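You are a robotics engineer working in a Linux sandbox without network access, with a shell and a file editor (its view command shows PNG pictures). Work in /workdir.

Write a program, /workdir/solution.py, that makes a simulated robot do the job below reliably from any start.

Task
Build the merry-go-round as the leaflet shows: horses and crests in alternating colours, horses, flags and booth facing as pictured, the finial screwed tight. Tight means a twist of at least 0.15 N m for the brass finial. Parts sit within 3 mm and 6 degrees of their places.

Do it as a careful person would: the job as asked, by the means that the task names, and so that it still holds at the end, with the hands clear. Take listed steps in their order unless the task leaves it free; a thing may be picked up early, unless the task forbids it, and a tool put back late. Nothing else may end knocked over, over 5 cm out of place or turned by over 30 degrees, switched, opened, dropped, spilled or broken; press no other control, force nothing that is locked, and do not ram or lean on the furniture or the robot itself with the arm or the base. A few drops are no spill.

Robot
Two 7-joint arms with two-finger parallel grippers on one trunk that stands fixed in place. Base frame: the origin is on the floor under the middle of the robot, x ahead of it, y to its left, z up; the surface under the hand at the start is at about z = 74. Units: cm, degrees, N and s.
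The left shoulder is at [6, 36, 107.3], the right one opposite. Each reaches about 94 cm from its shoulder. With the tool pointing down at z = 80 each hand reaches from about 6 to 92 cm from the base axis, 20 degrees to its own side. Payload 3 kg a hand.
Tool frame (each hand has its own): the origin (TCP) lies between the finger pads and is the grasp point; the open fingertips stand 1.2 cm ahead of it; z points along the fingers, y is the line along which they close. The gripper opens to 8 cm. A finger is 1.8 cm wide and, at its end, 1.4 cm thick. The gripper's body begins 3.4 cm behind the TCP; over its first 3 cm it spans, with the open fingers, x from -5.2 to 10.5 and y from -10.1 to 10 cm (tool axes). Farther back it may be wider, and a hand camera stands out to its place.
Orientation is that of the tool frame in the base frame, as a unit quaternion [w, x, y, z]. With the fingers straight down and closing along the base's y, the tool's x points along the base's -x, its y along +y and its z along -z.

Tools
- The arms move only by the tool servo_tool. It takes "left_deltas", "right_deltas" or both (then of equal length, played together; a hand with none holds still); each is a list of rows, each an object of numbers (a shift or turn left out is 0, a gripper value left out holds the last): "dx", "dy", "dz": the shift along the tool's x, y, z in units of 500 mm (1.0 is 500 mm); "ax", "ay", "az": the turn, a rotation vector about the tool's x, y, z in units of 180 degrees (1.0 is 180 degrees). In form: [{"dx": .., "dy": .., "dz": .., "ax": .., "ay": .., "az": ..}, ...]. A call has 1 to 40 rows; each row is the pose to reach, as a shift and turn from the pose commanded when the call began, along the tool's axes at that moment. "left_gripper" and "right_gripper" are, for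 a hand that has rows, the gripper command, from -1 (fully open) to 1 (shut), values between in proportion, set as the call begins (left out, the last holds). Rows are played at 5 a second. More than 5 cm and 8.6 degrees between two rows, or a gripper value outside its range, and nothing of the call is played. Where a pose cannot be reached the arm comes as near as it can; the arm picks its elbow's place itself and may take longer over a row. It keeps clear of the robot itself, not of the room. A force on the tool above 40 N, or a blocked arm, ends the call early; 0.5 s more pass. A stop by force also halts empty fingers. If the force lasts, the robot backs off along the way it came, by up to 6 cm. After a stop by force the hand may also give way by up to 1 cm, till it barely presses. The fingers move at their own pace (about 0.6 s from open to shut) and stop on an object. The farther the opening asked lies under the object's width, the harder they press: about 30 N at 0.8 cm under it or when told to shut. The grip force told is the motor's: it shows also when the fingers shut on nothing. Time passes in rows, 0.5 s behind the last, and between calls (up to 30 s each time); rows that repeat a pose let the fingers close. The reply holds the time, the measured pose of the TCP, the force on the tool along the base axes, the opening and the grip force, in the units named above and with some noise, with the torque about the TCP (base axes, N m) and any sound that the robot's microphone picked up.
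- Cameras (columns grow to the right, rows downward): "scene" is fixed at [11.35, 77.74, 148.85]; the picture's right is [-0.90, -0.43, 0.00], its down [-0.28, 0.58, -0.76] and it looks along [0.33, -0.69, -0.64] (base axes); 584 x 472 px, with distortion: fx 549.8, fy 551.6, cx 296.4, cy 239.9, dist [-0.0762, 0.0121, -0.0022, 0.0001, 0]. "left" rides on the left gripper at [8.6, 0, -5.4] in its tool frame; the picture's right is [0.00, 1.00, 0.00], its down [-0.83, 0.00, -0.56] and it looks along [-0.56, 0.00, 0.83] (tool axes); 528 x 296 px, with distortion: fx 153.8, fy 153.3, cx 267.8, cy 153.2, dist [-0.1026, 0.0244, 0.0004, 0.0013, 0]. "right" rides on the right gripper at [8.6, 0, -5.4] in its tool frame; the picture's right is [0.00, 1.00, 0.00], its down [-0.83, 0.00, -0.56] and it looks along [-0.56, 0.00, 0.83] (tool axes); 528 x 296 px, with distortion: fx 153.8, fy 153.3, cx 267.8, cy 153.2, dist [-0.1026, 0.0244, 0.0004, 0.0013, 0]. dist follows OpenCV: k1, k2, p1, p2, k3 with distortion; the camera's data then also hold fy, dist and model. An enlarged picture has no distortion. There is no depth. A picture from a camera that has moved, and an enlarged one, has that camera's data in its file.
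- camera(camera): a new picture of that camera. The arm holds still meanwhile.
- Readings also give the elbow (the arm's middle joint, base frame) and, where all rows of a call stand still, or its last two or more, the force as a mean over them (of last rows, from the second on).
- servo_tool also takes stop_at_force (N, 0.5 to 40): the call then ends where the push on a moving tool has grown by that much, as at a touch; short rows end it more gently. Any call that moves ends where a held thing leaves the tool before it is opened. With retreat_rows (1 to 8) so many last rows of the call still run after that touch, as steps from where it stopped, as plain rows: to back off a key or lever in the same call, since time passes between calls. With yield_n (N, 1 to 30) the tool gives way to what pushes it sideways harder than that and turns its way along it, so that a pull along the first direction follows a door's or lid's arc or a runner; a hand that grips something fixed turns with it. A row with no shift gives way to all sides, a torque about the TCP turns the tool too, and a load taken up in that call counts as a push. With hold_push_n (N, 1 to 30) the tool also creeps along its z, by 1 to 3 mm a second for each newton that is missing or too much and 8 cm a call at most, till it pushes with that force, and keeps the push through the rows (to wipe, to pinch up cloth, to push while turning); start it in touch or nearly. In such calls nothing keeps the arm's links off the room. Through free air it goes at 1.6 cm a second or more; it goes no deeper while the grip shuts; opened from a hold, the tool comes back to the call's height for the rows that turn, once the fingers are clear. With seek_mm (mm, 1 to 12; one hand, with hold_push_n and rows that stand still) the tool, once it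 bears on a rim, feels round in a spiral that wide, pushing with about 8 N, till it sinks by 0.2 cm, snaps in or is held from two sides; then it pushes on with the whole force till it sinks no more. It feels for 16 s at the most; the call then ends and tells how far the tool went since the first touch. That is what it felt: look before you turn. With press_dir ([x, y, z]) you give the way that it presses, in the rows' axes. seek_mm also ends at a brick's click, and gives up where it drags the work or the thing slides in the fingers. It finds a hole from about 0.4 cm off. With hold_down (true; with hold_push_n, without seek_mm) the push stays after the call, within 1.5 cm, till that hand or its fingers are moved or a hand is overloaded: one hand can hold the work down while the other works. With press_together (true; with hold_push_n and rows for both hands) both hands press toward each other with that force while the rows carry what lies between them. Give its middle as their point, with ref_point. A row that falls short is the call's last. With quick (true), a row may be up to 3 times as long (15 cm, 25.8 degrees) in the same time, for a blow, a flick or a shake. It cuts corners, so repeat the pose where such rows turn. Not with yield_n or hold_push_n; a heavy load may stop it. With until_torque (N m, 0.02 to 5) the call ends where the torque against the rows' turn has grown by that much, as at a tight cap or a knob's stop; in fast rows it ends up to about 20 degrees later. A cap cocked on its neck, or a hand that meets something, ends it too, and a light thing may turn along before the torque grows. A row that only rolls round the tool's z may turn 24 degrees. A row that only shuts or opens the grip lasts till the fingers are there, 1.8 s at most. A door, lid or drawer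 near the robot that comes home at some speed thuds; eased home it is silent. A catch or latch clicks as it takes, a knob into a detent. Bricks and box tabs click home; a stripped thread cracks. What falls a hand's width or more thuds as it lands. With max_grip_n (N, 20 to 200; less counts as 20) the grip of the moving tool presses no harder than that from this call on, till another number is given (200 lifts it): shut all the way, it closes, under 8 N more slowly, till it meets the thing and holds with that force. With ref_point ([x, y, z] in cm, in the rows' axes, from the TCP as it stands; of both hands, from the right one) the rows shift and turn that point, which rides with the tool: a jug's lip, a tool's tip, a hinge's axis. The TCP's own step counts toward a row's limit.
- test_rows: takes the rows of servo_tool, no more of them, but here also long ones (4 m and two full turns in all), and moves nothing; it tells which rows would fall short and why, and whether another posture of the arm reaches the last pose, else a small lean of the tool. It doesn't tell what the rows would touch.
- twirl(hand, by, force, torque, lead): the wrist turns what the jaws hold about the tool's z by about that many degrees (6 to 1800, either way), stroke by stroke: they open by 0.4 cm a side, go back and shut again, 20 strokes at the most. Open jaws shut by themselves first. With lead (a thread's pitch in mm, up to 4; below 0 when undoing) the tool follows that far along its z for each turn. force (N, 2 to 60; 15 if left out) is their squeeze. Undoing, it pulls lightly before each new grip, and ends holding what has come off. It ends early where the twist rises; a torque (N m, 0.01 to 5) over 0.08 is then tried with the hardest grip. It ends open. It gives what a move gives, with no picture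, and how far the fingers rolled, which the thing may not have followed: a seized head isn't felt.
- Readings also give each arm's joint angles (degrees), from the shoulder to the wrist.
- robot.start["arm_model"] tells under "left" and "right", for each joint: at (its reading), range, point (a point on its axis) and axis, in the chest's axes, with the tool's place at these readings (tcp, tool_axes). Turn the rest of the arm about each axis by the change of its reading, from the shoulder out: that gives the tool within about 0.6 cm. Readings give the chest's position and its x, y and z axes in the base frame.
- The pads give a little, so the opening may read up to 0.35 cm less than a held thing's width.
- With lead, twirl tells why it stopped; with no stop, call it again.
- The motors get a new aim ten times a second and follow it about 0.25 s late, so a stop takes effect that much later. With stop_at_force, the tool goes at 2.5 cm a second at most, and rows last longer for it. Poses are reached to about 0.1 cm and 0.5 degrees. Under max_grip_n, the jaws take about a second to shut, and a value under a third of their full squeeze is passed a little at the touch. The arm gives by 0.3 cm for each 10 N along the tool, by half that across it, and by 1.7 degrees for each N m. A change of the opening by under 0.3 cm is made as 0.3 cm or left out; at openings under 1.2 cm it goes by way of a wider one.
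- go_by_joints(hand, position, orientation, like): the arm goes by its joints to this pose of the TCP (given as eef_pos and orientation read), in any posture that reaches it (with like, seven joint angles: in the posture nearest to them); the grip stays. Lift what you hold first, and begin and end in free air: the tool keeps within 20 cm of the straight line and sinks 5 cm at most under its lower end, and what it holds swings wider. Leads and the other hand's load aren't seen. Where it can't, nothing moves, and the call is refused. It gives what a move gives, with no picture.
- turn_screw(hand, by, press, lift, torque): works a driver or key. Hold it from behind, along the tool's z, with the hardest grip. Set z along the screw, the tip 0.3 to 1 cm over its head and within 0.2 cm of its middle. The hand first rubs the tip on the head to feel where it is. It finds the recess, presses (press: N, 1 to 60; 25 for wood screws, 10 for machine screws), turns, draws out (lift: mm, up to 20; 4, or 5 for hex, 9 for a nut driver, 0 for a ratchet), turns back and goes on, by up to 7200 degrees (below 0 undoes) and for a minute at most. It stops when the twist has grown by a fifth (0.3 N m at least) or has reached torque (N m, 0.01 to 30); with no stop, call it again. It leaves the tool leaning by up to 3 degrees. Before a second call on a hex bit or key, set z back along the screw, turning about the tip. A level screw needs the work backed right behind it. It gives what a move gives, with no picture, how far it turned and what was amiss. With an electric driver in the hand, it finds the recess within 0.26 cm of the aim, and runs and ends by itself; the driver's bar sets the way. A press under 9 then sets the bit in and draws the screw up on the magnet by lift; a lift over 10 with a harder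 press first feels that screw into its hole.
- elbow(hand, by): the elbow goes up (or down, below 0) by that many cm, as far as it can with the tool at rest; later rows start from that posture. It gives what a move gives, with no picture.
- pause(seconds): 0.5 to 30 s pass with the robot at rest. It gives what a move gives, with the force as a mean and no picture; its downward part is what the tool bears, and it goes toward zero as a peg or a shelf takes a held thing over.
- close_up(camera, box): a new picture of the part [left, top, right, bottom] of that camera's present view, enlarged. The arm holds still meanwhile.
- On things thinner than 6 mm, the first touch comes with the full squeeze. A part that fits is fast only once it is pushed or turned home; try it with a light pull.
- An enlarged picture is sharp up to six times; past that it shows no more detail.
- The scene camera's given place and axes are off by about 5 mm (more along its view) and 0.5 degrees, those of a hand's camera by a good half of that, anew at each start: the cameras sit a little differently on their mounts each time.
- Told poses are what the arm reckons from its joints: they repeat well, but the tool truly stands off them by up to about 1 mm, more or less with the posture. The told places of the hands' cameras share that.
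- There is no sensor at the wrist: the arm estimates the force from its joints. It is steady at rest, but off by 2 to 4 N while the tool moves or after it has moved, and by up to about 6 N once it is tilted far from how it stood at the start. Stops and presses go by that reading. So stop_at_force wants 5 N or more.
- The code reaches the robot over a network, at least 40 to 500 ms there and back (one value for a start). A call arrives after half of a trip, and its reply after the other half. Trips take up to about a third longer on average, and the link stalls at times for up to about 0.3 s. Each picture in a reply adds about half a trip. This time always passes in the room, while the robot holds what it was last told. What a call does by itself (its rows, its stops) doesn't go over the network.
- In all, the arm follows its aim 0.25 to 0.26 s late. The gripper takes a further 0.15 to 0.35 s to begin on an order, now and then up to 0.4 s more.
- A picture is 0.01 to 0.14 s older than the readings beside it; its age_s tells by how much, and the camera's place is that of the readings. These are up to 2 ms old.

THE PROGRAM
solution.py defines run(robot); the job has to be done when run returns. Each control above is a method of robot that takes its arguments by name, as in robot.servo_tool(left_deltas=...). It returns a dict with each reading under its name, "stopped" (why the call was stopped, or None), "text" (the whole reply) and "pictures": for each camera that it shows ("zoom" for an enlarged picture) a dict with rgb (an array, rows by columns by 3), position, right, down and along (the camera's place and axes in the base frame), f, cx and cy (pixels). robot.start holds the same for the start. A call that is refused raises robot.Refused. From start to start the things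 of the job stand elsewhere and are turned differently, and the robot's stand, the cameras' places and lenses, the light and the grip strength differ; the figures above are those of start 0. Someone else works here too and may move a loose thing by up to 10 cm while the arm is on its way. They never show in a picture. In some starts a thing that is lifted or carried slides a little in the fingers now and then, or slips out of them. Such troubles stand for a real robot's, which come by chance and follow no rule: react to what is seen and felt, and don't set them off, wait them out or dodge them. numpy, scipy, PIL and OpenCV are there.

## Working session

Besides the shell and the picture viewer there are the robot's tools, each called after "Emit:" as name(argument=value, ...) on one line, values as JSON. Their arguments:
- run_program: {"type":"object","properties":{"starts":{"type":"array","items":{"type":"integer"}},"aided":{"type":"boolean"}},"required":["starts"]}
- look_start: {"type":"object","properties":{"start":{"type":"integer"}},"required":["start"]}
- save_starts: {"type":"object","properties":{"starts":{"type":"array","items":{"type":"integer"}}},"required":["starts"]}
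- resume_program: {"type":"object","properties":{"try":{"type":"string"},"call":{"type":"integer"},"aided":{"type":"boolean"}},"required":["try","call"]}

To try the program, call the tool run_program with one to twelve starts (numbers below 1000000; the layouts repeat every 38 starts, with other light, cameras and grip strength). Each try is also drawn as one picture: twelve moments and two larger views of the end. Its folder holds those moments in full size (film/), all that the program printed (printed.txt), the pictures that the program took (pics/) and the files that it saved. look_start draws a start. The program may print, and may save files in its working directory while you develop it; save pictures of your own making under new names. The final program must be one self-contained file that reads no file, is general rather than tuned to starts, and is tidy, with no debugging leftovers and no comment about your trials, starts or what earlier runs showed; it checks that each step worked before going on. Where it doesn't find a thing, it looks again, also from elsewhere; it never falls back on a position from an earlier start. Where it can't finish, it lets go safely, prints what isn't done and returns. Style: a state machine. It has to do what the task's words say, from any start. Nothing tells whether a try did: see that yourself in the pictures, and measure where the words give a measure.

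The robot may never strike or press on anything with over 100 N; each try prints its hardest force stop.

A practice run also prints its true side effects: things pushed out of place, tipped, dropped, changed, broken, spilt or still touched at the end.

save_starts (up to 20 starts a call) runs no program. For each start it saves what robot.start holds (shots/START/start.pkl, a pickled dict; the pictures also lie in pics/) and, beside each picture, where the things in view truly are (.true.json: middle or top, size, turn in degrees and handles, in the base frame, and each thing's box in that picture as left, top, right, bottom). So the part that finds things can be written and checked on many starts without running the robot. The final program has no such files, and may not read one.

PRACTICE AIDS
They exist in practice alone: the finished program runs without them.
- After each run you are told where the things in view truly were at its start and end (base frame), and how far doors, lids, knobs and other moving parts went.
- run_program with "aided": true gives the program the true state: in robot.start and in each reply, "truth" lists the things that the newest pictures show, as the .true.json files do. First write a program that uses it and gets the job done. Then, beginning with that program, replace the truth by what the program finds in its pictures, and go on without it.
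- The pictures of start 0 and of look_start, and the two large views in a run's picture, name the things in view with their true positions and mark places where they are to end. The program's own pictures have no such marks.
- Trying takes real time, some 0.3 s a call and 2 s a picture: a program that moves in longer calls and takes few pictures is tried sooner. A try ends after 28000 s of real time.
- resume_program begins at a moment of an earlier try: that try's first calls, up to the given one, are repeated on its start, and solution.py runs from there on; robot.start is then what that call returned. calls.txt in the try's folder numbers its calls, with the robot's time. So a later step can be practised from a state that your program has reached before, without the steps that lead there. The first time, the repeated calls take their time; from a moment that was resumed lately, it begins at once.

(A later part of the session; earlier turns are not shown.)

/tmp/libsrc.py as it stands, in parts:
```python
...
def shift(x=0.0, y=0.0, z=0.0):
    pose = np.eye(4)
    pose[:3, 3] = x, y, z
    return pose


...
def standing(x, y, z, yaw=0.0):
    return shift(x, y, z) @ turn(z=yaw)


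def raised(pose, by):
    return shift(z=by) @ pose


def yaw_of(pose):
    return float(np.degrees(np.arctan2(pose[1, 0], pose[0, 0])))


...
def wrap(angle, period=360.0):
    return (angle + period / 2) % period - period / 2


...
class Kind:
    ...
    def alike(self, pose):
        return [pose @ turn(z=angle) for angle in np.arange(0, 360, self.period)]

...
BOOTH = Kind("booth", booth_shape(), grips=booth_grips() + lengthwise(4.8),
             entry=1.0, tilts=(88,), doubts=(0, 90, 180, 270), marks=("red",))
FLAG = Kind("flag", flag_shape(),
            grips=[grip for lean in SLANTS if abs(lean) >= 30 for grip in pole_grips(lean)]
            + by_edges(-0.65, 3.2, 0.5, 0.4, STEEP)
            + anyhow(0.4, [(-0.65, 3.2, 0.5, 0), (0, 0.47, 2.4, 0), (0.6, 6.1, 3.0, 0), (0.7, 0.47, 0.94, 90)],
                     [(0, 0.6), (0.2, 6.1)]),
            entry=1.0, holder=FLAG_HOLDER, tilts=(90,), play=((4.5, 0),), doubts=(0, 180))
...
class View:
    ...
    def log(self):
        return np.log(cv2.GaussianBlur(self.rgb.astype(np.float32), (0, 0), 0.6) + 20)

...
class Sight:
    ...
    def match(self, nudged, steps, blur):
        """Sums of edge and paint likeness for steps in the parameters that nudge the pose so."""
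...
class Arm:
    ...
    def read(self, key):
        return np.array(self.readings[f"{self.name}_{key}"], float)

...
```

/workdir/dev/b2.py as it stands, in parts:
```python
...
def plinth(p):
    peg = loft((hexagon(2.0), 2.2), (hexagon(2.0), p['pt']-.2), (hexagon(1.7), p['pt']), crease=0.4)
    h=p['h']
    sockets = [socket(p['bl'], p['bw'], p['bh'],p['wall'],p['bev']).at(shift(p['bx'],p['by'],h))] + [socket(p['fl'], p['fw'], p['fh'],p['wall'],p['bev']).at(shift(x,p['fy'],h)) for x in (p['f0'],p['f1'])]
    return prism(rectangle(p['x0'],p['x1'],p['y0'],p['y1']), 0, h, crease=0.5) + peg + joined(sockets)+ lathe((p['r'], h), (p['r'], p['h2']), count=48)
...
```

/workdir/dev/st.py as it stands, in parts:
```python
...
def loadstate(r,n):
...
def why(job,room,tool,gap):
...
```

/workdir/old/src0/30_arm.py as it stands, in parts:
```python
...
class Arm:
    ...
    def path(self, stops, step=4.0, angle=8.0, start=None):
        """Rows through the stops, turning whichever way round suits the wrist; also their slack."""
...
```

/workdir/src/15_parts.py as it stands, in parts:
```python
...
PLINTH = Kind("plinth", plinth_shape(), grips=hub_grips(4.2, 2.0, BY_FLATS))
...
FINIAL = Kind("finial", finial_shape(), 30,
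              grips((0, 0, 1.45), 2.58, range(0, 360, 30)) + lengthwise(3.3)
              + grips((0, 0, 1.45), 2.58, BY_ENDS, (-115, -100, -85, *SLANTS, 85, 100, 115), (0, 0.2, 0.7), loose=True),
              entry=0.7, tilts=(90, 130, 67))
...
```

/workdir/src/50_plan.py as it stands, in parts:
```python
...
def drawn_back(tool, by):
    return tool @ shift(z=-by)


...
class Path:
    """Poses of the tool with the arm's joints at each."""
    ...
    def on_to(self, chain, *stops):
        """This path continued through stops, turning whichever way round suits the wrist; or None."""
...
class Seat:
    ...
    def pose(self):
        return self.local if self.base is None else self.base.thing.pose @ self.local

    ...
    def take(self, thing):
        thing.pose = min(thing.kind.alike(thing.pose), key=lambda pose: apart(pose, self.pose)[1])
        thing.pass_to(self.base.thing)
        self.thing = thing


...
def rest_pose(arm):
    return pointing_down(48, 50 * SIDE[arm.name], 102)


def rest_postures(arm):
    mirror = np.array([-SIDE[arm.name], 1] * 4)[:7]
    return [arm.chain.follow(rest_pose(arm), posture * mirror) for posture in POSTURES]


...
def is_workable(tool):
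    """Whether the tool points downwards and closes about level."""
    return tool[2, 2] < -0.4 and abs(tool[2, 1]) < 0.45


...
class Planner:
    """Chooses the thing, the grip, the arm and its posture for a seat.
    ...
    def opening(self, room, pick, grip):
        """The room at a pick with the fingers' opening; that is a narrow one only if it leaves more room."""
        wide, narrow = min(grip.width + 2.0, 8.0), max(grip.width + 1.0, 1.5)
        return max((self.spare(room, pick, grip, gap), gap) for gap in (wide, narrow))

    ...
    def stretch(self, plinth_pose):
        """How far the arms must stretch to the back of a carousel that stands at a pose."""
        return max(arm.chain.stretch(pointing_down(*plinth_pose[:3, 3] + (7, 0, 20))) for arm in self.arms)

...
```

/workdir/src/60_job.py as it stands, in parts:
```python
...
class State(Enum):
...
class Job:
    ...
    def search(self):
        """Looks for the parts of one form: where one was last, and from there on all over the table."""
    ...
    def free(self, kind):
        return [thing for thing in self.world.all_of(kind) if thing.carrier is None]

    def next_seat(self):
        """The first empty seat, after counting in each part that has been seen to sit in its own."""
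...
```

View /workdir/pics/f253.png

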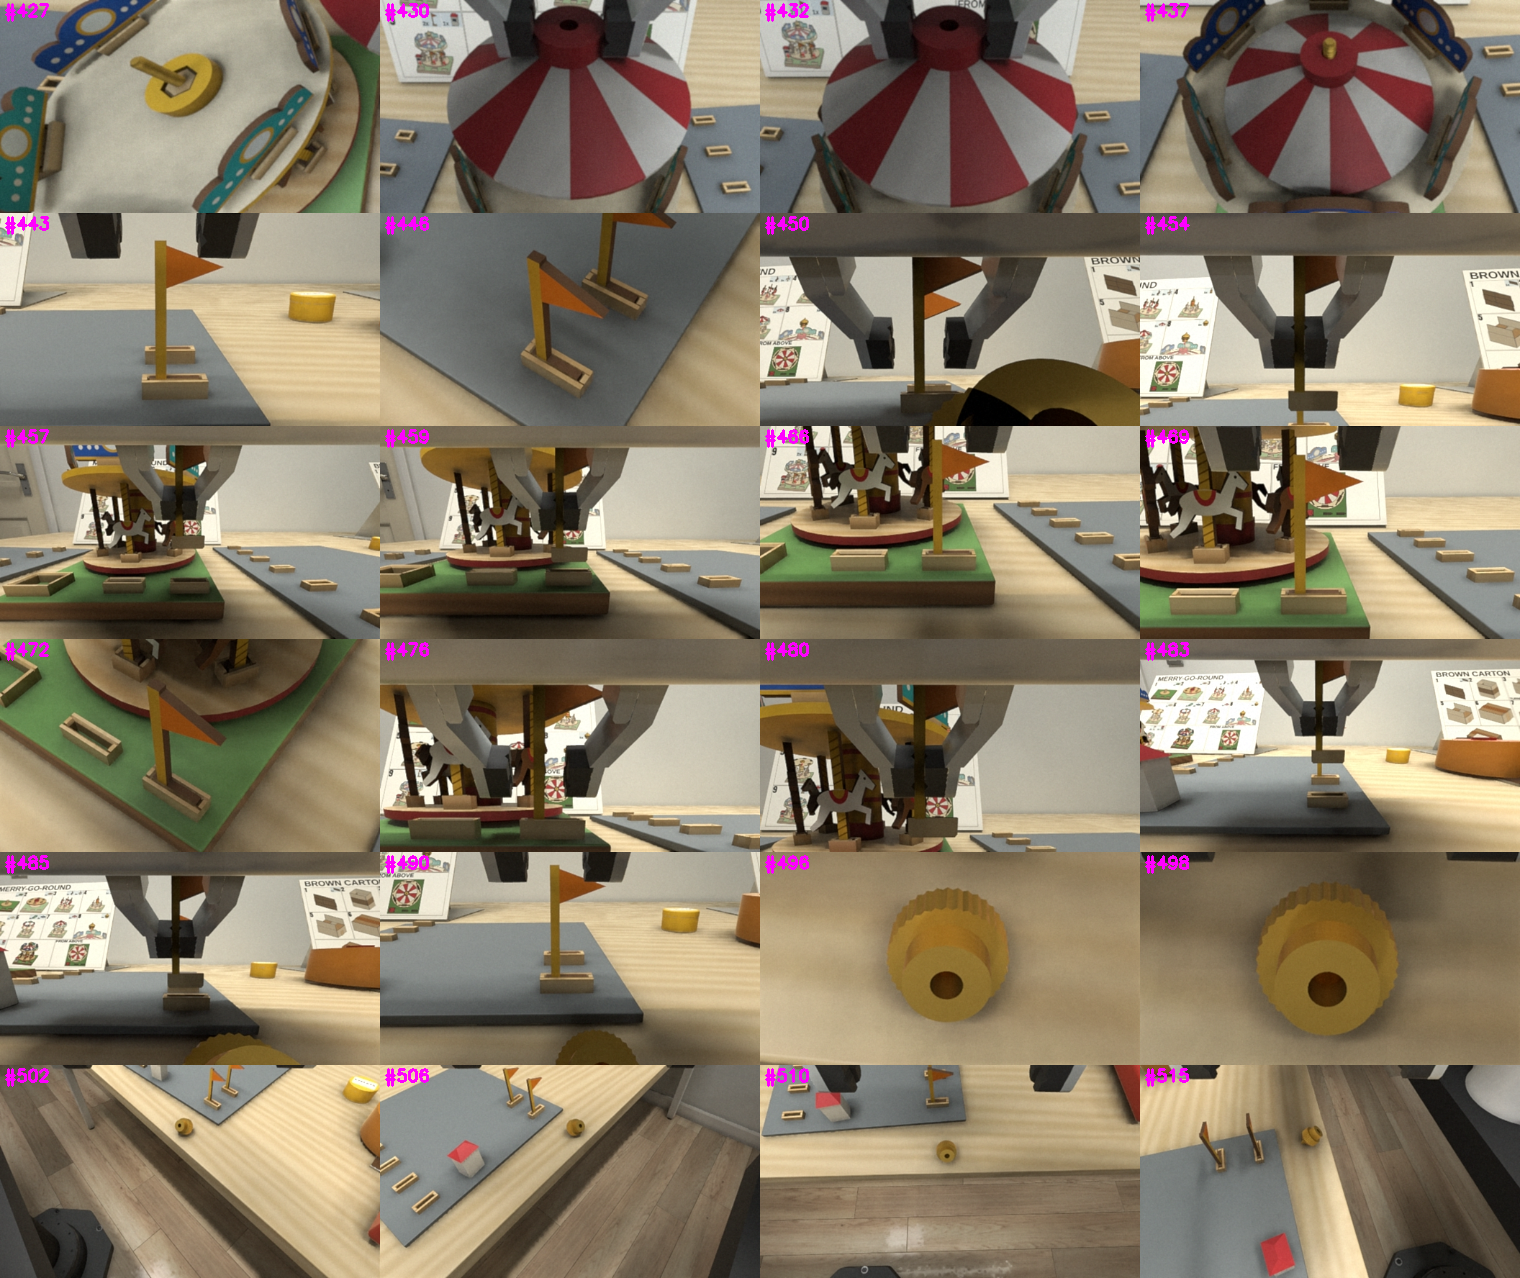

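View /workdir/pics/a.png

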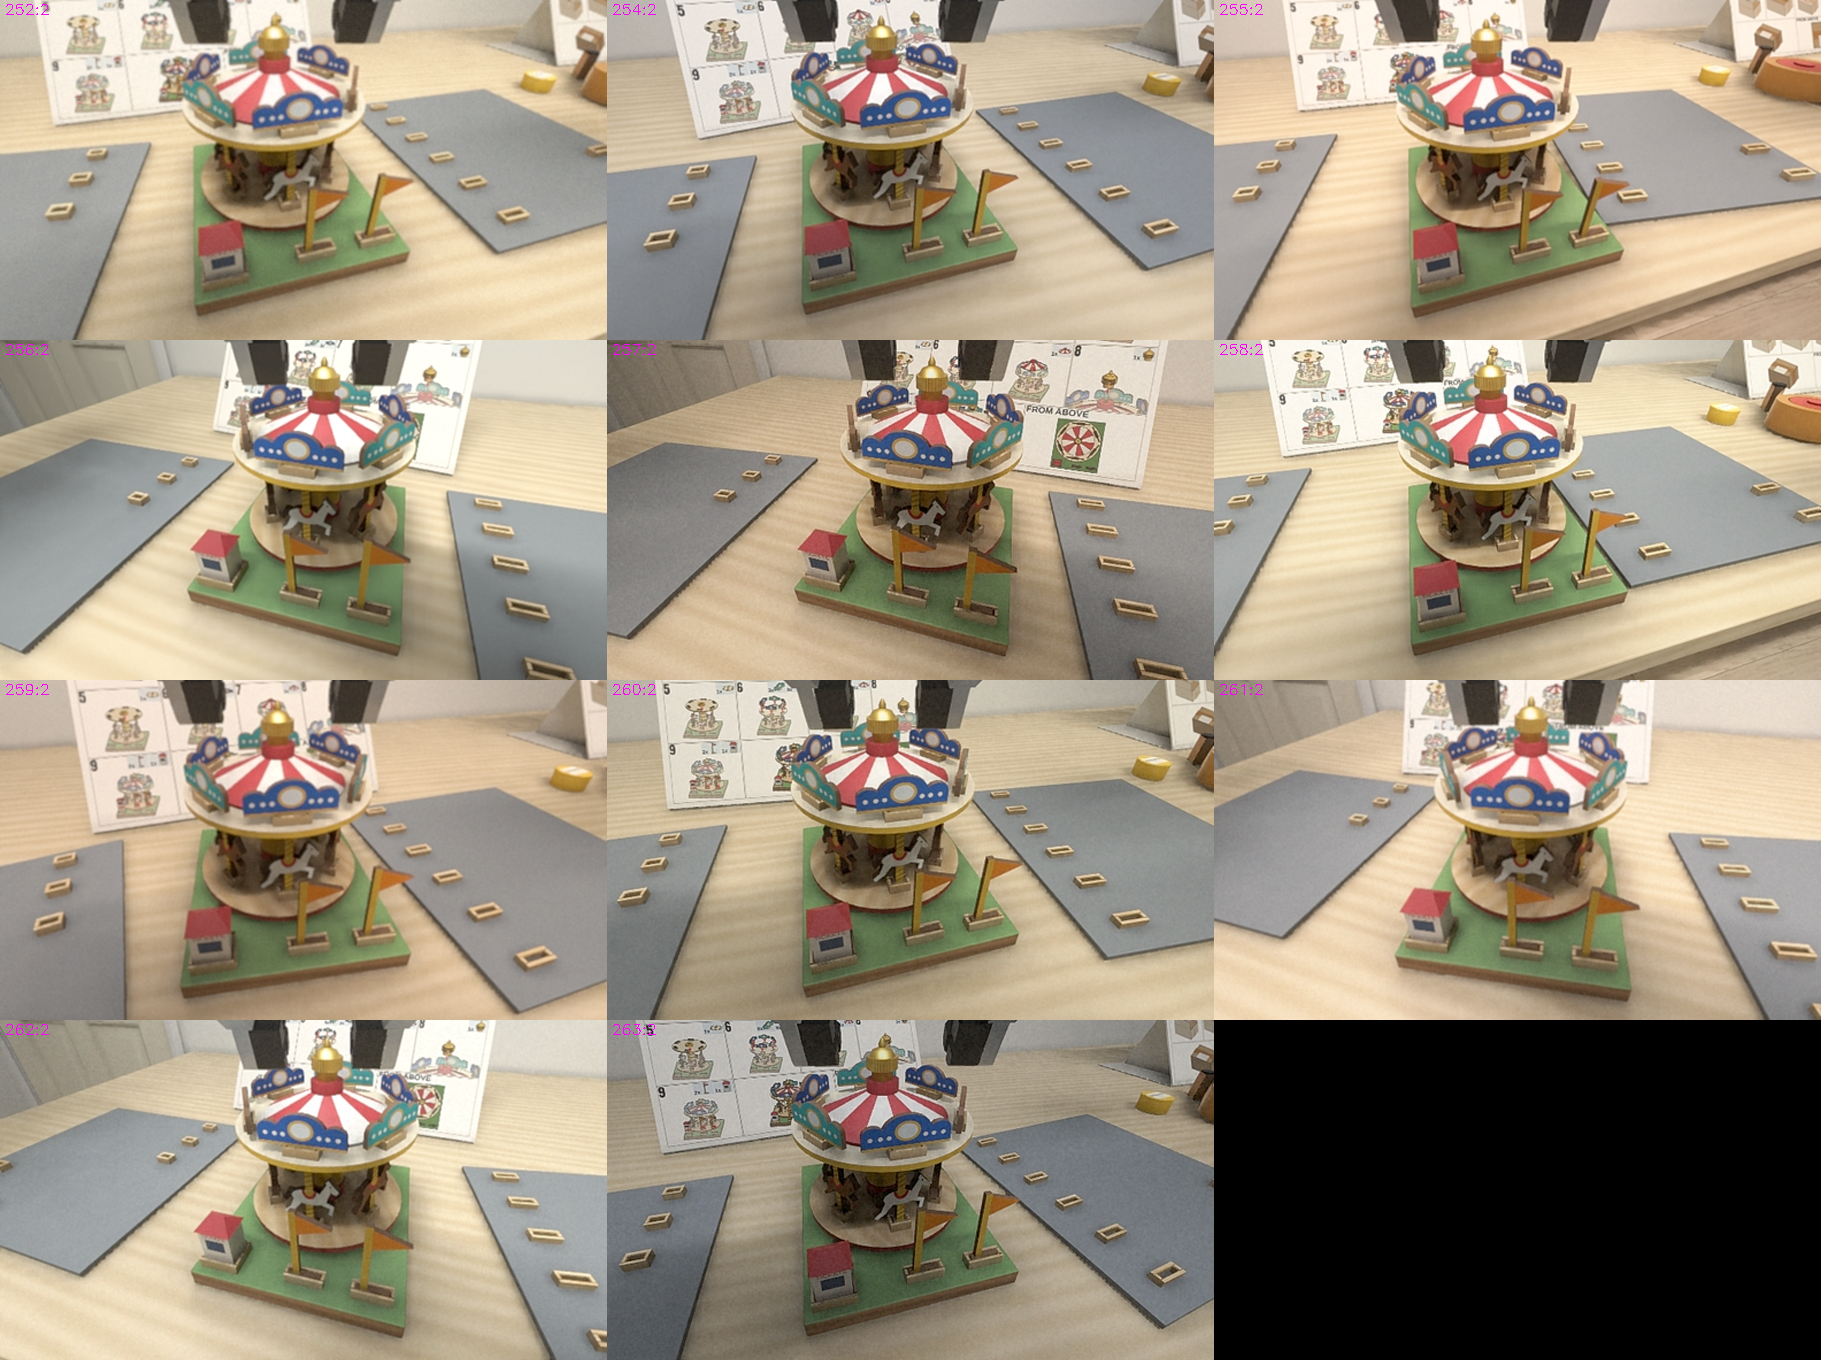

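```bash
cd /workdir && echo "{'limit':3600,'until':'PLAN'}" > dev/cfg.txt && cat src/*.py dev/tail.py > solution.py; grep -E "^APPROACH.*(finial|flag)|finial \[" runs/034_start139/log.txt runs/031_start101/log.txt | cut -c1-170; python - <<'E'
import glob,os,json,numpy as np
d='runs/051_start253/'
calls=[l.split() for l in open(d+'calls.txt')]
pics=sorted((p for p in glob.glob(d+'pics/*.json') if not os.path.basename(p).startswith('000_')),key=lambda p:int(os.path.basename(p).split('_')[0]))
m=dict(zip([c[0] for c in calls if c[3] in('camera','close_up')],pics))
for k in ('496','498','523','525','546','548','568','570','591','593'):
    j=json.load(open(m[k])); print(k,j['position'],np.round(j['along'],2))
E
```

```text
runs/034_start139/log.txt:       finial [ 41.19 -32.85  75.01] yaw 94 tilt 130 
runs/034_start139/log.txt:APPROACH call 430 real 802 flag right seat at [ 48.5  -32.21  78.25] yaws 4 1 leans 40 40 cost 3.34 [-100.81  -58.3    71.58  137.7    55.61   7
runs/034_start139/log.txt:APPROACH call 459 real 841 flag right REST at [49.59  0.95 79.23] yaws 0 4 leans 40 40 cost 3.11 None
runs/034_start139/log.txt:APPROACH call 483 real 869 flag right seat at [ 48.65 -32.13  78.24] yaws 4 0 leans 40 40 cost 3.13 None
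runs/034_start139/log.txt:APPROACH call 510 real 902 flag right REST at [49.85  0.91 79.21] yaws 0 4 leans 36 40 cost 3.17 None
runs/034_start139/log.txt:APPROACH call 534 real 929 finial right REST at [ 41.19 -32.85  75.01] yaws 3 150 leans 15 25 cost 5.22 [ -7.24 -14.54 -11.04 142.45  -3.5   51.
runs/034_start139/log.txt:APPROACH call 559 real 961 finial right REST at [ 65.22 -26.26  76.03] yaws -30 60 leans 30 50 cost 5.01 None
runs/034_start139/log.txt:APPROACH call 587 real 990 finial right seat at [ 65.11 -26.34  76.41] yaws 4 -0 leans 0 0 cost 1.29 None
runs/034_start139/log.txt:APPROACH call 733 real 1337 flag right seat at [ 48.69 -32.05  78.22] yaws 4 0 leans 39 40 cost 3.19 [-100.81  -58.3    71.58  137.7    55.61   
runs/034_start139/log.txt:APPROACH call 760 real 1385 flag right seat at [ 53.5  -31.89  78.21] yaws 4 0 leans 40 40 cost 2.84 None
runs/031_start101/log.txt:       finial [ 41.28 -32.78  75.  ] yaw 94 tilt 130 
496 [35.96, -33.26, 88.85] [ 0.33  0.02 -0.94]
498 [35.45, -33.18, 86.55] [ 0.32  0.01 -0.95]
523 [36.08, -33.08, 89.25] [ 0.31  0.02 -0.95]
525 [35.46, -33.25, 86.56] [ 0.32  0.02 -0.95]
546 [36.17, -32.9, 89.04] [ 0.32 -0.   -0.95]
548 [35.56, -33.18, 86.66] [ 0.32  0.01 -0.95]
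568 [36.26, -33.2, 89.1] [ 0.31  0.02 -0.95]
570 [35.44, -33.2, 86.62] [ 0.32  0.02 -0.95]
591 [36.29, -32.93, 89.06] [ 0.31  0.01 -0.95]
593 [35.48, -33.11, 86.57] [ 0.32  0.02 -0.95]
```

Emit:
run_program(starts=[253], aided=true)

```text
start 253: the program ran to its end; ended at 72 s after 58 calls; force stops 0; side effects: none; picture: runs/052_start253/film.png
truly, at the start (base frame, cm): fairground plinth middle [61.8, 7.4, 76.9], turned 5.0 degrees; round platform middle [70.0, 48.9, 75.8], turned -115.0 degrees; carousel horse middle [53.3, 48.0, 78.6], turned -97.0 degrees; carousel horse middle [47.3, 41.6, 78.6], turned -97.0 degrees; carousel horse middle [68.0, 27.2, 78.6], turned -97.0 degrees; carousel horse middle [48.1, 48.6, 78.6], turned -97.0 degrees; carousel horse middle [63.4, 27.7, 78.6], turned -97.0 degrees; carousel horse middle [58.8, 28.2, 78.6], turned -97.0 degrees; centre column middle [54.3, -18.9, 80.3], turned -108.0 degrees; upper deck middle [69.7, -26.7, 75.5], turned 24.0 degrees; painted crest middle [47.0, -11.8, 76.3], turned -86.0 degrees; painted crest middle [51.6, -11.5, 76.3], turned -86.0 degrees; painted crest middle [60.7, -10.9, 76.3], turned -86.0 degrees; painted crest middle [56.1, -11.2, 76.3], turned -86.0 degrees; painted crest middle [65.3, -10.6, 76.3], turned -86.0 degrees; painted crest middle [69.9, -10.3, 76.3], turned -86.0 degrees
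truly, at the end (base frame, cm): fairground plinth middle [61.8, 7.4, 76.9], turned 5.0 degrees; round platform middle [70.0, 48.9, 75.8], turned -115.0 degrees; carousel horse middle [53.3, 48.0, 78.6], turned -97.0 degrees; carousel horse middle [47.3, 41.6, 78.6], turned -97.0 degrees; carousel horse middle [68.0, 27.2, 78.6], turned -97.0 degrees; carousel horse middle [48.1, 48.6, 78.6], turned -97.0 degrees; carousel horse middle [63.4, 27.7, 78.6], turned -97.0 degrees; carousel horse middle [58.8, 28.2, 78.6], turned -97.0 degrees; centre column middle [54.3, -18.9, 80.3], turned -108.0 degrees; upper deck middle [69.7, -26.7, 75.5], turned 24.0 degrees; painted crest middle [47.0, -11.8, 76.3], turned -86.0 degrees; painted crest middle [51.6, -11.5, 76.3], turned -86.0 degrees; painted crest middle [60.7, -10.9, 76.3], turned -86.0 degrees; painted crest middle [56.1, -11.2, 76.3], turned -86.0 degrees; painted crest middle [65.3, -10.6, 76.3], turned -86.0 degrees; painted crest middle [69.9, -10.3, 76.3], turned -86.0 degrees
Not done: platform, white horse, brown horse, white horse, brown horse, white horse, brown horse, column, upper deck, teal crest, blue crest, blue crest, teal crest, blue crest, teal crest, canopy, finial, booth, flag, flag
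seated 0 attempts 00000000000000000000 pinches 00000000000000000000 calls 58 real 119 cpu 63 MB 301
```

```bash
cd /workdir && ls runs/052_start253/st && cat > dev/h_253.py <<'E'
def hook(job,state):
    for a in job.arms.values(): a.aim=a.pose; a.load=None
    W=job.world; pl=job.plinth.thing; job.move=None
    pl.pose=standing(57.85,7.32,W.table,-90)@shift(*(-PLINTH.shape.middle*(1,1,0)))
    for s in job.seats[:16]:
        th=job.free(s.kind)[0]; th.pose=s.pose; s.take(th); s.is_new=False
    job.next_seat().attempts=CFG.get('attempts',0); job.missing=[]
    log('plinth',pl.middle,yaw_of(pl.pose),job.free(FINIAL)[0].middle)
    return State.PLAN
E
echo "{'limit':150,'attempts':3,'hook':'/workdir/dev/h_253.py','resume':'/workdir/runs/052_start253/st/0058_PLAN.pkl'}" > dev/cfg.txt; grep -E "finial \[|gather plinth" -A1 runs/052_start253/log.txt | cut -c1-150; sed -n 125,133p src/15_parts.py
```

```text
0024_SURVEY.pkl
0058_PLAN.pkl
  gather plinth 1/1 1s
       plinth [61.63  7.43 77.18] yaw 5 tilt 0 TRUE err [-0.17  0.03  0.28] yaw -0.3 tilt 0
--
       finial [ 41.27 -32.82  74.93] yaw 93 tilt 130 
def plinth_shape():
    peg = loft((hexagon(2.0), 2.2), (hexagon(2.0), 5.6), (hexagon(1.7), 5.8), crease=0.4)
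    sockets = [socket(2.64, 2.04, 0.98).at(BOOTH_SEAT)] + [socket(2.44, 0.44, 0.98).at(s) for s in FLAG_SEATS]
    lawn = [p for p in grid(np.linspace(-7, 7, 6), np.linspace(-7.5, 6.5, 6)) if norm(p) > 5]
    return (prism(rectangle(-8.48, 8.48, -11.48, 8.07), 0, 1.6, crease=0.5) + peg + joined(sockets)
            + lathe((4.23, 1.6), (4.23, 2.2), count=48) + dabs("wood", ring(3.2, 12), 2.2)
            + dabs("green", lawn + [(-2.8, -10.5), (-2.8, -9)], 1.6))
```

Emit:
resume_program(try="051_start253", call=490)

```text
start 253: the program ran to its end; ended at 1066 s after 103 calls; force stops 0; side effects: none; picture: runs/053_start253/film.png
truly, at the start (base frame, cm): fairground plinth middle [61.8, 7.4, 76.9], turned 5.0 degrees; round platform middle [70.0, 48.9, 75.8], turned -115.0 degrees; carousel horse middle [53.3, 48.0, 78.6], turned -97.0 degrees; carousel horse middle [47.3, 41.6, 78.6], turned -97.0 degrees; carousel horse middle [68.0, 27.2, 78.6], turned -97.0 degrees; carousel horse middle [48.1, 48.6, 78.6], turned -97.0 degrees; carousel horse middle [63.4, 27.7, 78.6], turned -97.0 degrees; carousel horse middle [58.8, 28.2, 78.6], turned -97.0 degrees; centre column middle [54.3, -18.9, 80.3], turned -108.0 degrees; upper deck middle [69.7, -26.7, 75.5], turned 24.0 degrees; painted crest middle [47.0, -11.8, 76.3], turned -86.0 degrees; painted crest middle [51.6, -11.5, 76.3], turned -86.0 degrees; painted crest middle [60.7, -10.9, 76.3], turned -86.0 degrees; painted crest middle [56.1, -11.2, 76.3], turned -86.0 degrees; painted crest middle [65.3, -10.6, 76.3], turned -86.0 degrees; painted crest middle [69.9, -10.3, 76.3], turned -86.0 degrees
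truly, at the end (base frame, cm): fairground plinth middle [57.8, 7.3, 76.9], turned -90.0 degrees; round platform middle [59.5, 7.3, 77.3], turned -91.0 degrees; carousel horse middle [62.2, 12.0, 80.7], turned 150.0 degrees; carousel horse middle [56.9, 2.7, 80.7], turned -31.0 degrees; carousel horse middle [62.2, 2.7, 80.7], turned 30.0 degrees; carousel horse middle [56.8, 12.0, 80.7], turned -151.0 degrees; carousel horse middle [54.2, 7.3, 80.7], turned -91.0 degrees; carousel horse middle [64.9, 7.4, 80.7], turned 89.0 degrees; centre column middle [59.5, 7.3, 84.0], turned -91.0 degrees; upper deck middle [59.5, 7.3, 85.6], turned 29.0 degrees; painted crest middle [63.1, 13.3, 87.0], turned -31.0 degrees; painted crest middle [66.3, 7.3, 86.9], turned -91.0 degrees; painted crest middle [62.9, 1.4, 86.9], turned -151.0 degrees; painted crest middle [56.2, 13.3, 86.9], turned -151.0 degrees; painted crest middle [52.7, 7.5, 86.9], turned -91.0 degrees; painted crest middle [56.1, 1.5, 86.9], turned -31.0 degrees
Not done: finial, booth, flag, flag
seated 16 attempts 00000000000000007000 pinches 00000000000000000000 calls 161 real 151 cpu 23 MB 182
```

```bash
cd /workdir && cut -c1-330 runs/053_start253/log.txt | head -24; grep -E "^[A-Z]" runs/053_start253/log.txt | cut -c1-110 | tr '\n' ';'; grep -A12 "APPROACH call 534" runs/034_start139/log.txt | cut -c1-200
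```

```text
plinth [57.85  7.32 76.83] -90.0 [ 41.27 -32.82  74.93]
PLAN call 58 real 0
APPROACH call 58 real 3 flag right seat at [ 48.58 -32.17  78.24] yaws 4 0 leans 40 40 cost 3.13 None
  #60 servo_tool r rows 3 t 890 pos [ 44.39 -31.4   82.59] F [0.4 0.6 0.2] Tz -0.04 gap 2.54 gf 0.1 J [-63 -73 112 163 148  48 -73]  
  #63 servo_tool r rows 16 t 895 pos [ 47.43 -33.19  87.66] F [ 0.3 -0.6 -1.2] Tz 0.05 gap 2.54 gf 0.0 J [-82 -72  90 146  80  75 -86]  
    fit flag        v[61, 64] s0.60 e 0.77 p 0.99 n  390 d [ 0.02 -0.1   0.1  -0.14 -0.49 -0.01] lean 0.9  0.3s
  #66 servo_tool r rows 16 t 900 pos [ 44.39 -31.53  82.63] F [-0.4  0.1  0. ] Tz 0.35 gap 2.54 gf 0.0 J [-63 -73 112 163 149  48 -74]  
GRASP call 66 real 12
  #67 servo_tool r rows 16 t 903 pos [ 48.29 -31.21  78.09] F [-0.4  0.9 -0.3] Tz 0.23 gap 2.54 gf 0.0 J [-73 -79 118 154 154  49 -76]  
    fit flag        v[68] s0.20 e 0.62 p 0.95 n  145 d [ 0.11  0.01  0.02 -0.07  0.   -0.12] lean 0.8  0.1s
    fit flag        v[68, 61, 64] s0.20 e 0.76 p 0.98 n  534 d [-0.1  -0.01 -0.04  0.04  0.02  0.14] lean 0.8  0.1s
  #69 servo_tool r rows 3 t 906 pos [ 48.28 -31.22  78.1 ] F [-0.1  0.8 -0.3] Tz 0.24 gap 0.43 gf 34.3 J [-73 -79 118 154 154  49 -76]  
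LIFT call 69 real 16
  #70 servo_tool r rows 7 t 908 pos [ 48.25 -31.27  79.28] F [-0.1  2.  -1.2] Tz -0.02 gap 0.43 gf 33.6 J [-72 -78 116 155 152  49 -75]  
  #71 servo_tool r rows 5 t 909 pos [ 48.23 -31.21  81.07] F [-0.1  1.  -0.5] Tz 0.05 gap 0.43 gf 34.0 J [-71 -76 113 156 148  49 -74]  
    fit flag        v[72] s0.08 e 0.80 p 0.96 n  111 d [-0.04 -0.02 -0.02 -0.08 -0.07  0.11] lean 1.0  0.1s
CARRY call 72 real 20
  #74 servo_tool r rows 14 t 913 pos [49.33  1.98 82.42] F [-0.1  0.8 -0.4] Tz 0.14 gap 0.43 gf 34.3 J [-66 -64 123 125  86   9  -3]  
ALIGN call 74 real 24
    fit flag        v[75] s0.08 e 0.81 p 0.98 n   73 d [-0.03 -0.   -0.01 -0.02 -0.06  0.01] lean 0.1  0.1s
    fit plinth      v[75] s0.20 e 0.69 p 0.59 n 1165 d [ 0.02  0.09  0.05 -0.09  0.14 -0.03]   0.3s
    fit plinth      v[75] s0.05 e 0.63 p 0.86 n  451 d [ 0.04 -0.    0.03 -0.09  0.45 -0.06]   0.1s
  #76 servo_tool r rows 6 t 916 pos [49.45  1.94 80.67] F [-0.1  1.  -1.1] Tz 0.28 gap 0.43 gf 34.0 J [-67 -65 125 124  88   9  -4]  
    fit flag        v[77] s0.08 e 0.82 p 0.93 n   83 d [-0.02  0.   -0.   -0.08 -0.05  0.24] lean 0.7  0.1s
PLAN call 58 real 0;APPROACH call 58 real 3 flag right seat at [ 48.58 -32.17  78.24] yaws 4 0 leans 40 40 cost 3.13 None;GRASP call 66 real 12;LIFT call 69 real 16;CARRY call 72 real 20;ALIGN call 74 real 24;INSERT call 78 real 30;RELEASE call 79 real 34;CHECK call 81 real 38;PLAN call 82 real 39;APPROACH call 82 real 40 flag right REST at [49.43  0.82 79.28] yaws -0 4 leans 44 40 cost 3.08 None;GRASP call 90 real 48;LIFT call 93 real 52;CARRY call 96 real 57;ALIGN call 98 real 61;INSERT call 102 real 66;RELEASE call 105 real 71;CHECK call 107 real 74;PLAN call 108 real 74;APPROACH call 108 real 76 finial right REST at [ 41.27 -32.82  74.93] yaws 3 150 leans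 15 25 cost 3.87 [ -7.23;GRASP call 114 real 83;LIFT call 117 real 87;CARRY call 120 real 91;ALIGN call 122 real 99;INSERT call 126 real 104;RELEASE call 127 real 105;CHECK call 129 real 108;PLAN call 133 real 110;APPROACH call 133 real 117 finial right REST at [ 65.73 -29.26  75.95] yaws -30 -30 leans 30 50 cost 5.35 None;GRASP call 142 real 129;LIFT call 145 real 133;CARRY call 148 real 137;ALIGN call 150 real 140;INSERT call 154 real 144;RELEASE call 155 real 145;CHECK call 157 real 147;APPROACH call 534 real 929 finial right REST at [ 41.19 -32.85  75.01] yaws 3 150 leans 15 25 cost 5.22 [ -7.24 -14.54 -11.04 142.45  -3.5   51.89 -15.77]
  #536 servo_tool r rows 15 t 916 pos [ 47.93 -50.02 102.  ] F [1.7 3.2 0. ] Tz 0.06 gap 2.16 gf 0.1 J [-96 -49  70 139  49  70 -55]  
  #537 go_by_joints r rows 0 t 919 pos [ 48.03 -49.98 102.03] F [2.6 0.9 1.2] Tz 0.16 gap 2.16 gf 0.0 J [ -7 -14 -11 142  -4  52 -16]  
  #539 servo_tool r rows 15 t 923 pos [ 42.67 -32.78  81.28] F [2.1 1.7 0.6] Tz -0.09 gap 4.58 gf 0.2 J [  2   9   3 152  -1  34   2]  
    fit finial      v[540] s0.60 e 0.72 p 0.75 n  300 d [ 0.04  0.01  0.11 -0.25  1.02  0.14]   0.1s
GRASP call 540 real 934
  #541 servo_tool r rows 15 t 927 pos [ 41.14 -32.86  75.58] F [2.1 1.8 0.3] Tz 0.31 gap 4.58 gf 0.1 J [  3  19   2 152  -3  25   3]  
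    fit finial      v[542] s0.20 e 0.55 p 0.71 n  394 d [-0.01  0.08 -0.03  0.04 -0.01  0.48]   0.1s
  #543 servo_tool r rows 3 t 929 pos [ 41.18 -32.84  75.6 ] F [1.7 2.3 0.2] Tz 0.30 gap 2.53 gf 20.1 J [  3  19   2 151  -3  26   4]  
LIFT call 543 real 938
  #544 servo_tool r rows 7 t 931 pos [ 41.16 -32.88  76.8 ] F [ 1.8  2.2 -0.7] Tz 0.06 gap 2.53 gf 20.3 J [  3  17   2 152  -3  28   3]  
  #545 servo_tool r rows 5 t 932 pos [ 41.15 -32.88  78.57] F [2.4 1.1 0. ] Tz 0.02 gap 2.53 gf 19.9 J [  2  13   2 153  -2  30   3]  
    fit finial      v[546] s0.08 e 0.58 p 0.34 n  405 d [ 0.02 -0.    0.01  0.01 -0.75 -0.04]   0.1s
```

```bash
cd /workdir && grep -A9 "APPROACH call 108" runs/053_start253/log.txt | cut -c1-260; python - <<'E'
import glob,re
from collections import Counter
C=Counter()
for f in sorted(glob.glob('runs/0[34]*_start*/log.txt')):
    if f[5:8]<'034': continue
    L=open(f).read().split('\n')
    for i,l in enumerate(L[:-2]):
        if l.startswith('GRASP'):
            C['n']+=1
            if 'STOP' in L[i+1]:
                ap=next(x for x in L[i::-1] if x.startswith('APPROACH'))
                nxt=next((x.split()[0] for x in L[i+1:] if re.match('[A-Z_]+ call',x)),'')
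                print(f[5:-8].replace('_start','/'),re.sub(r'call \d+ real \d+ ','',ap)[9:78],'|',re.search(r'pos.*?Tz',L[i+1])[0][:-3],re.search('STOP.{60}',L[i+1])[0][5:],nxt)
print(C)
E
```

```text
APPROACH call 108 real 76 finial right REST at [ 41.27 -32.82  74.93] yaws 3 150 leans 15 25 cost 3.87 [ -7.23 -14.54 -11.02 142.48  -3.51  51.86 -15.74]
  #110 servo_tool r rows 15 t 973 pos [ 48.08 -49.98 102.02] F [-0.1  0.9 -0.4] Tz 0.01 gap 2.23 gf 0.0 J [-96 -48  70 138  48  70 -54]  
  #111 go_by_joints r rows 0 t 977 pos [ 48.03 -50.01 101.97] F [-0.7 -0.7  0.3] Tz 0.21 gap 2.23 gf 0.1 J [ -8 -14 -11 142  -3  52 -16]  
  #113 servo_tool r rows 15 t 981 pos [ 42.81 -32.79  81.9 ] F [ 0.5 -0.1  1.4] Tz 0.15 gap 4.54 gf 0.0 J [  2   8   3 152  -1  35   3]  
    fit finial      v[114] s0.60 e 0.66 p 0.83 n  288 d [-0.05 -0.04  0.13 -0.07  1.54  0.7 ]   0.2s
GRASP call 114 real 83
  #115 servo_tool r rows 16 t 985 pos [ 41.42 -32.85  76.26] F [ 1.2 -0.7  0.8] Tz 0.18 gap 4.54 gf 0.0 J [  2  18   3 151  -2  27   3]  
    fit finial      v[116] s0.20 e 0.49 p 0.30 n  447 d [ 0.01 -0.02  0.01 -0.   -0.13  0.11]   0.2s
  #117 servo_tool r rows 3 t 987 pos [ 41.42 -32.85  76.27] F [ 1.3 -1.2  1.2] Tz 0.15 gap 2.47 gf 34.6 J [  2  18   3 151  -2  27   3]  
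LIFT call 117 real 87
038/157 brown horse left REST at [58.15 14.97 74.26] yaws 156 0 leans 40 50 c | pos [55.2  16.37 75.54] F [-0.9 -0.8  1.7] stopped in row 16 (left hand): the force on the tool passed LIFT
038/160 booth right REST at [ 52.57 -44.09  75.08] yaws 104 60 leans 48 40 co | pos [ 52.55 -43.33  76.24] F [-1.8  3.8  1.2] stopped in row 15 (right hand): the force on the tool chang PLAN
038/160 booth right REST at [ 52.58 -44.1   75.06] yaws -75 90 leans 33 55 co | pos [ 52.45 -43.66  76.25] F [ 0.   2.2 -0.7] stopped in row 15 (right hand): the force on the tool chang PLAN
041/203 blue crest right REST at [ 64.72 -28.97  74.79] yaws -30 180 leans 30 | pos [ 64.4  -28.81  76.24] F [0.  2.2 1.1] stopped in row 34 (right hand): the force on the tool chang LIFT
042/208 finial right REST at [ 47.65 -17.63  75.24] yaws -37 150 leans 40 40  | pos [ 48.14 -17.96  76.23] F [-1.9  0.8 -0.1] stopped in row 16 (right hand): the force on the tool chang PLAN
042/208 finial right REST at [ 47.56 -17.56  75.15] yaws 143 -60 leans 25 55  | pos [ 47.76 -17.78  76.21] F [-2.1 -1.6  1.1] stopped in row 16 (right hand): the force on the tool chang PLAN
044/236 booth right REST at [ 52.48 -44.04  75.08] yaws 104 60 leans 48 40 co | pos [ 52.44 -43.43  76.28] F [-1.2  1.  -0.6] stopped in row 16 (right hand): the force on the tool chang PLAN
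044/236 booth right REST at [ 52.57 -44.09  75.09] yaws -76 90 leans 33 55 co | pos [ 52.43 -43.72  76.19] F [-0.8  0.1 -0.6] stopped in row 15 (right hand): the force on the tool chang PLAN
Counter({'n': 1475})
```

```bash
cd /workdir/dev && grep -n -E "^SLANTS|^STEEP|^BY_" ../src/*.py; cat > v2.py <<'E'
from sim import *
job=loadstate('053_start253',58); W=job.world; th=job.free(FINIAL)[0]; seat=job.next_seat(); arm=job.arms['right']
print(arm.chain.range.T, th.pose[:3,2], [(f.middle) for f in job.free(FLAG)], job.free(BOOTH)[0].middle)
P=Planner(W,job.arms.values(),[],1); room=P.room_without(); seen=set()
for start in th.kind.alike(th.pose):
  for g in th.kind.grips:
    pick=start@g.pose
    if not is_workable(pick) or abs(pick[2,1])>0.15: continue
    sp,gap=P.opening(room,pick,g)
    lean=np.degrees(np.arcsin(-pick[2,0]))
    js=[Path([rest_pose(arm)],[p]).on_to(arm.chain,raised(pick,10),drawn_back(pick,6),pick) for p in rest_postures(arm)]
    print('yaw %4.0f lean %4.0f z %.1f spare %5.2f stretch %.1f'%(wrap(yaw_of(pick)-180),lean,pick[2,3],sp,arm.chain.stretch(drawn_back(pick,6))),['%.1f'%p.strain if p else '-' for p in js],why(job,room,pick,gap)[-1:] if sp<0.3 and sp>-0.5 else '')
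E
python v2.py
```

```text
../src/15_parts.py:228:SLANTS, STEEP = (*range(-65, -25, 5), *range(25, 70, 5)), (-65, -60, 45, 50, 55, 60, 65)
[[-164.  -99. -164.    6. -164.  -33. -209.]
 [ 164.   99.  164.  174.  164.  179.  119.]] [ 0.77  0.03 -0.64] [array([ 53.54, -31.82,  78.25]), array([ 48.58, -32.17,  78.24])] [ 47.19 -18.2   77.08]
yaw -177 lean   15 z 75.4 spare -0.43 stretch 33.8 ['0.2', '0.2', '0.3', '0.2', '1.0'] [('clutter', np.float64(0.13))]
yaw -177 lean   15 z 75.6 spare -0.58 stretch 33.8 ['0.2', '0.2', '0.3', '0.2', '1.0'] 
yaw -177 lean   15 z 76.1 spare -0.67 stretch 33.9 ['0.2', '0.2', '0.3', '0.2', '1.0'] 
yaw -177 lean   30 z 75.4 spare -0.70 stretch 41.2 ['0.2', '0.2', '0.4', '0.2', '0.9'] 
yaw -177 lean   30 z 75.6 spare -0.58 stretch 41.3 ['0.2', '0.2', '0.4', '0.2', '0.9'] 
yaw -177 lean   30 z 76.0 spare -0.17 stretch 41.5 ['0.2', '0.2', '0.4', '0.2', '0.9'] [('clutter', np.float64(0.58))]
yaw -177 lean   45 z 75.3 spare -2.62 stretch 48.5 ['0.2', '0.2', '0.6', '0.2', '0.6'] 
yaw -177 lean   45 z 75.5 spare -2.48 stretch 48.6 ['0.2', '0.2', '0.6', '0.2', '0.6'] 
yaw -177 lean   45 z 75.8 spare -2.15 stretch 48.9 ['0.2', '0.2', '0.6', '0.2', '0.6'] 
yaw -178 lean   65 z 75.2 spare -6.37 stretch 57.4 ['0.2', '0.6', '1.0', '0.2', '0.4'] 
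yaw -178 lean   65 z 75.3 spare -6.28 stretch 57.6 ['0.2', '0.6', '1.0', '0.2', '0.4'] 
yaw -178 lean   65 z 75.5 spare -6.07 stretch 57.9 ['0.2', '0.6', '1.0', '0.2', '0.4'] 
yaw    2 lean  -65 z 75.2 spare -3.92 stretch 57.4 ['0.0', '0.0', '0.0', '0.0', '0.0'] 
yaw    2 lean  -65 z 75.3 spare -3.72 stretch 57.6 ['0.0', '0.0', '0.0', '0.0', '0.0'] 
yaw    2 lean  -65 z 75.5 spare -3.30 stretch 57.9 ['0.0', '0.0', '0.0', '0.0', '0.0'] 
yaw    3 lean  -45 z 75.3 spare -1.81 stretch 48.5 ['0.0', '0.0', '0.0', '0.0', '0.0'] 
yaw    3 lean  -45 z 75.5 spare -1.93 stretch 48.6 ['0.0', '0.0', '0.0', '0.0', '0.0'] 
yaw    3 lean  -45 z 75.8 spare -2.15 stretch 48.9 ['0.0', '0.0', '0.0', '0.0', '0.0'] 
yaw    3 lean  -30 z 75.4 spare -0.64 stretch 41.2 ['0.0', '0.0', '0.0', '0.0', '0.0'] 
yaw    3 lean  -30 z 75.6 spare -0.64 stretch 41.3 ['0.0', '0.0', '0.0', '0.0', '0.0'] 
yaw    3 lean  -30 z 76.0 spare -0.99 stretch 41.5 ['0.0', '0.0', '0.0', '0.0', '0.0'] 
yaw    3 lean  -15 z 75.4 spare -0.02 stretch 33.8 ['0.0', '0.0', '0.0', '0.0', '0.0'] [('clutter', np.float64(0.13))]
yaw    3 lean  -15 z 75.6 spare -0.06 stretch 33.8 ['0.0', '0.0', '0.0', '0.0', '0.0'] [('clutter', np.float64(0.32))]
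yaw    3 lean  -15 z 76.1 spare -0.06 stretch 33.9 ['0.0', '0.0', '0.0', '0.0', '0.0'] [('flag', np.float64(-0.06))]
yaw    2 lean  -65 z 75.2 spare -3.92 stretch 57.4 ['0.0', '0.0', '0.0', '0.0', '0.0'] 
yaw    2 lean  -65 z 75.3 spare -3.72 stretch 57.6 ['0.0', '0.0', '0.0', '0.0', '0.0'] 
yaw    2 lean  -65 z 75.5 spare -3.30 stretch 57.9 ['0.0', '0.0', '0.0', '0.0', '0.0'] 
yaw    3 lean  -45 z 75.3 spare -1.81 stretch 48.5 ['0.0', '0.0', '0.0', '0.0', '0.0'] 
yaw    3 lean  -45 z 75.5 spare -1.93 stretch 48.6 ['0.0', '0.0', '0.0', '0.0', '0.0'] 
yaw    3 lean  -45 z 75.8 spare -2.15 stretch 48.9 ['0.0', '0.0', '0.0', '0.0', '0.0'] 
yaw    3 lean  -30 z 75.4 spare -0.64 stretch 41.2 ['0.0', '0.0', '0.0', '0.0', '0.0'] 
yaw    3 lean  -30 z 75.6 spare -0.64 stretch 41.3 ['0.0', '0.0', '0.0', '0.0', '0.0'] 
yaw    3 lean  -30 z 76.0 spare -0.99 stretch 41.5 ['0.0', '0.0', '0.0', '0.0', '0.0'] 
yaw    3 lean  -15 z 75.4 spare -0.02 stretch 33.8 ['0.0', '0.0', '0.0', '0.0', '0.0'] [('clutter', np.float64(0.13))]
yaw    3 lean  -15 z 75.6 spare -0.06 stretch 33.8 ['0.0', '0.0', '0.0', '0.0', '0.0'] [('clutter', np.float64(0.32))]
yaw    3 lean  -15 z 76.1 spare -0.06 stretch 33.9 ['0.0', '0.0', '0.0', '0.0', '0.0'] [('flag', np.float64(-0.06))]
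yaw -177 lean   15 z 75.4 spare -0.43 stretch 33.8 ['0.2', '0.2', '0.3', '0.2', '1.0'] [('clutter', np.float64(0.13))]
yaw -177 lean   15 z 75.6 spare -0.58 stretch 33.8 ['0.2', '0.2', '0.3', '0.2', '1.0'] 
yaw -177 lean   15 z 76.1 spare -0.67 stretch 33.9 ['0.2', '0.2', '0.3', '0.2', '1.0'] 
yaw -177 lean   30 z 75.4 spare -0.70 stretch 41.2 ['0.2', '0.2', '0.4', '0.2', '0.9'] 
yaw -177 lean   30 z 75.6 spare -0.58 stretch 41.3 ['0.2', '0.2', '0.4', '0.2', '0.9'] 
yaw -177 lean   30 z 76.0 spare -0.17 stretch 41.5 ['0.2', '0.2', '0.4', '0.2', '0.9'] [('clutter', np.float64(0.58))]
yaw -177 lean   45 z 75.3 spare -2.62 stretch 48.5 ['0.2', '0.2', '0.6', '0.2', '0.6'] 
yaw -177 lean   45 z 75.5 spare -2.48 stretch 48.6 ['0.2', '0.2', '0.6', '0.2', '0.6'] 
yaw -177 lean   45 z 75.8 spare -2.15 stretch 48.9 ['0.2', '0.2', '0.6', '0.2', '0.6'] 
yaw -178 lean   65 z 75.2 spare -6.37 stretch 57.4 ['0.2', '0.6', '1.0', '0.2', '0.4'] 
yaw -178 lean   65 z 75.3 spare -6.28 stretch 57.6 ['0.2', '0.6', '1.0', '0.2', '0.4'] 
yaw -178 lean   65 z 75.5 spare -6.07 stretch 57.9 ['0.2', '0.6', '1.0', '0.2', '0.4'] 
```

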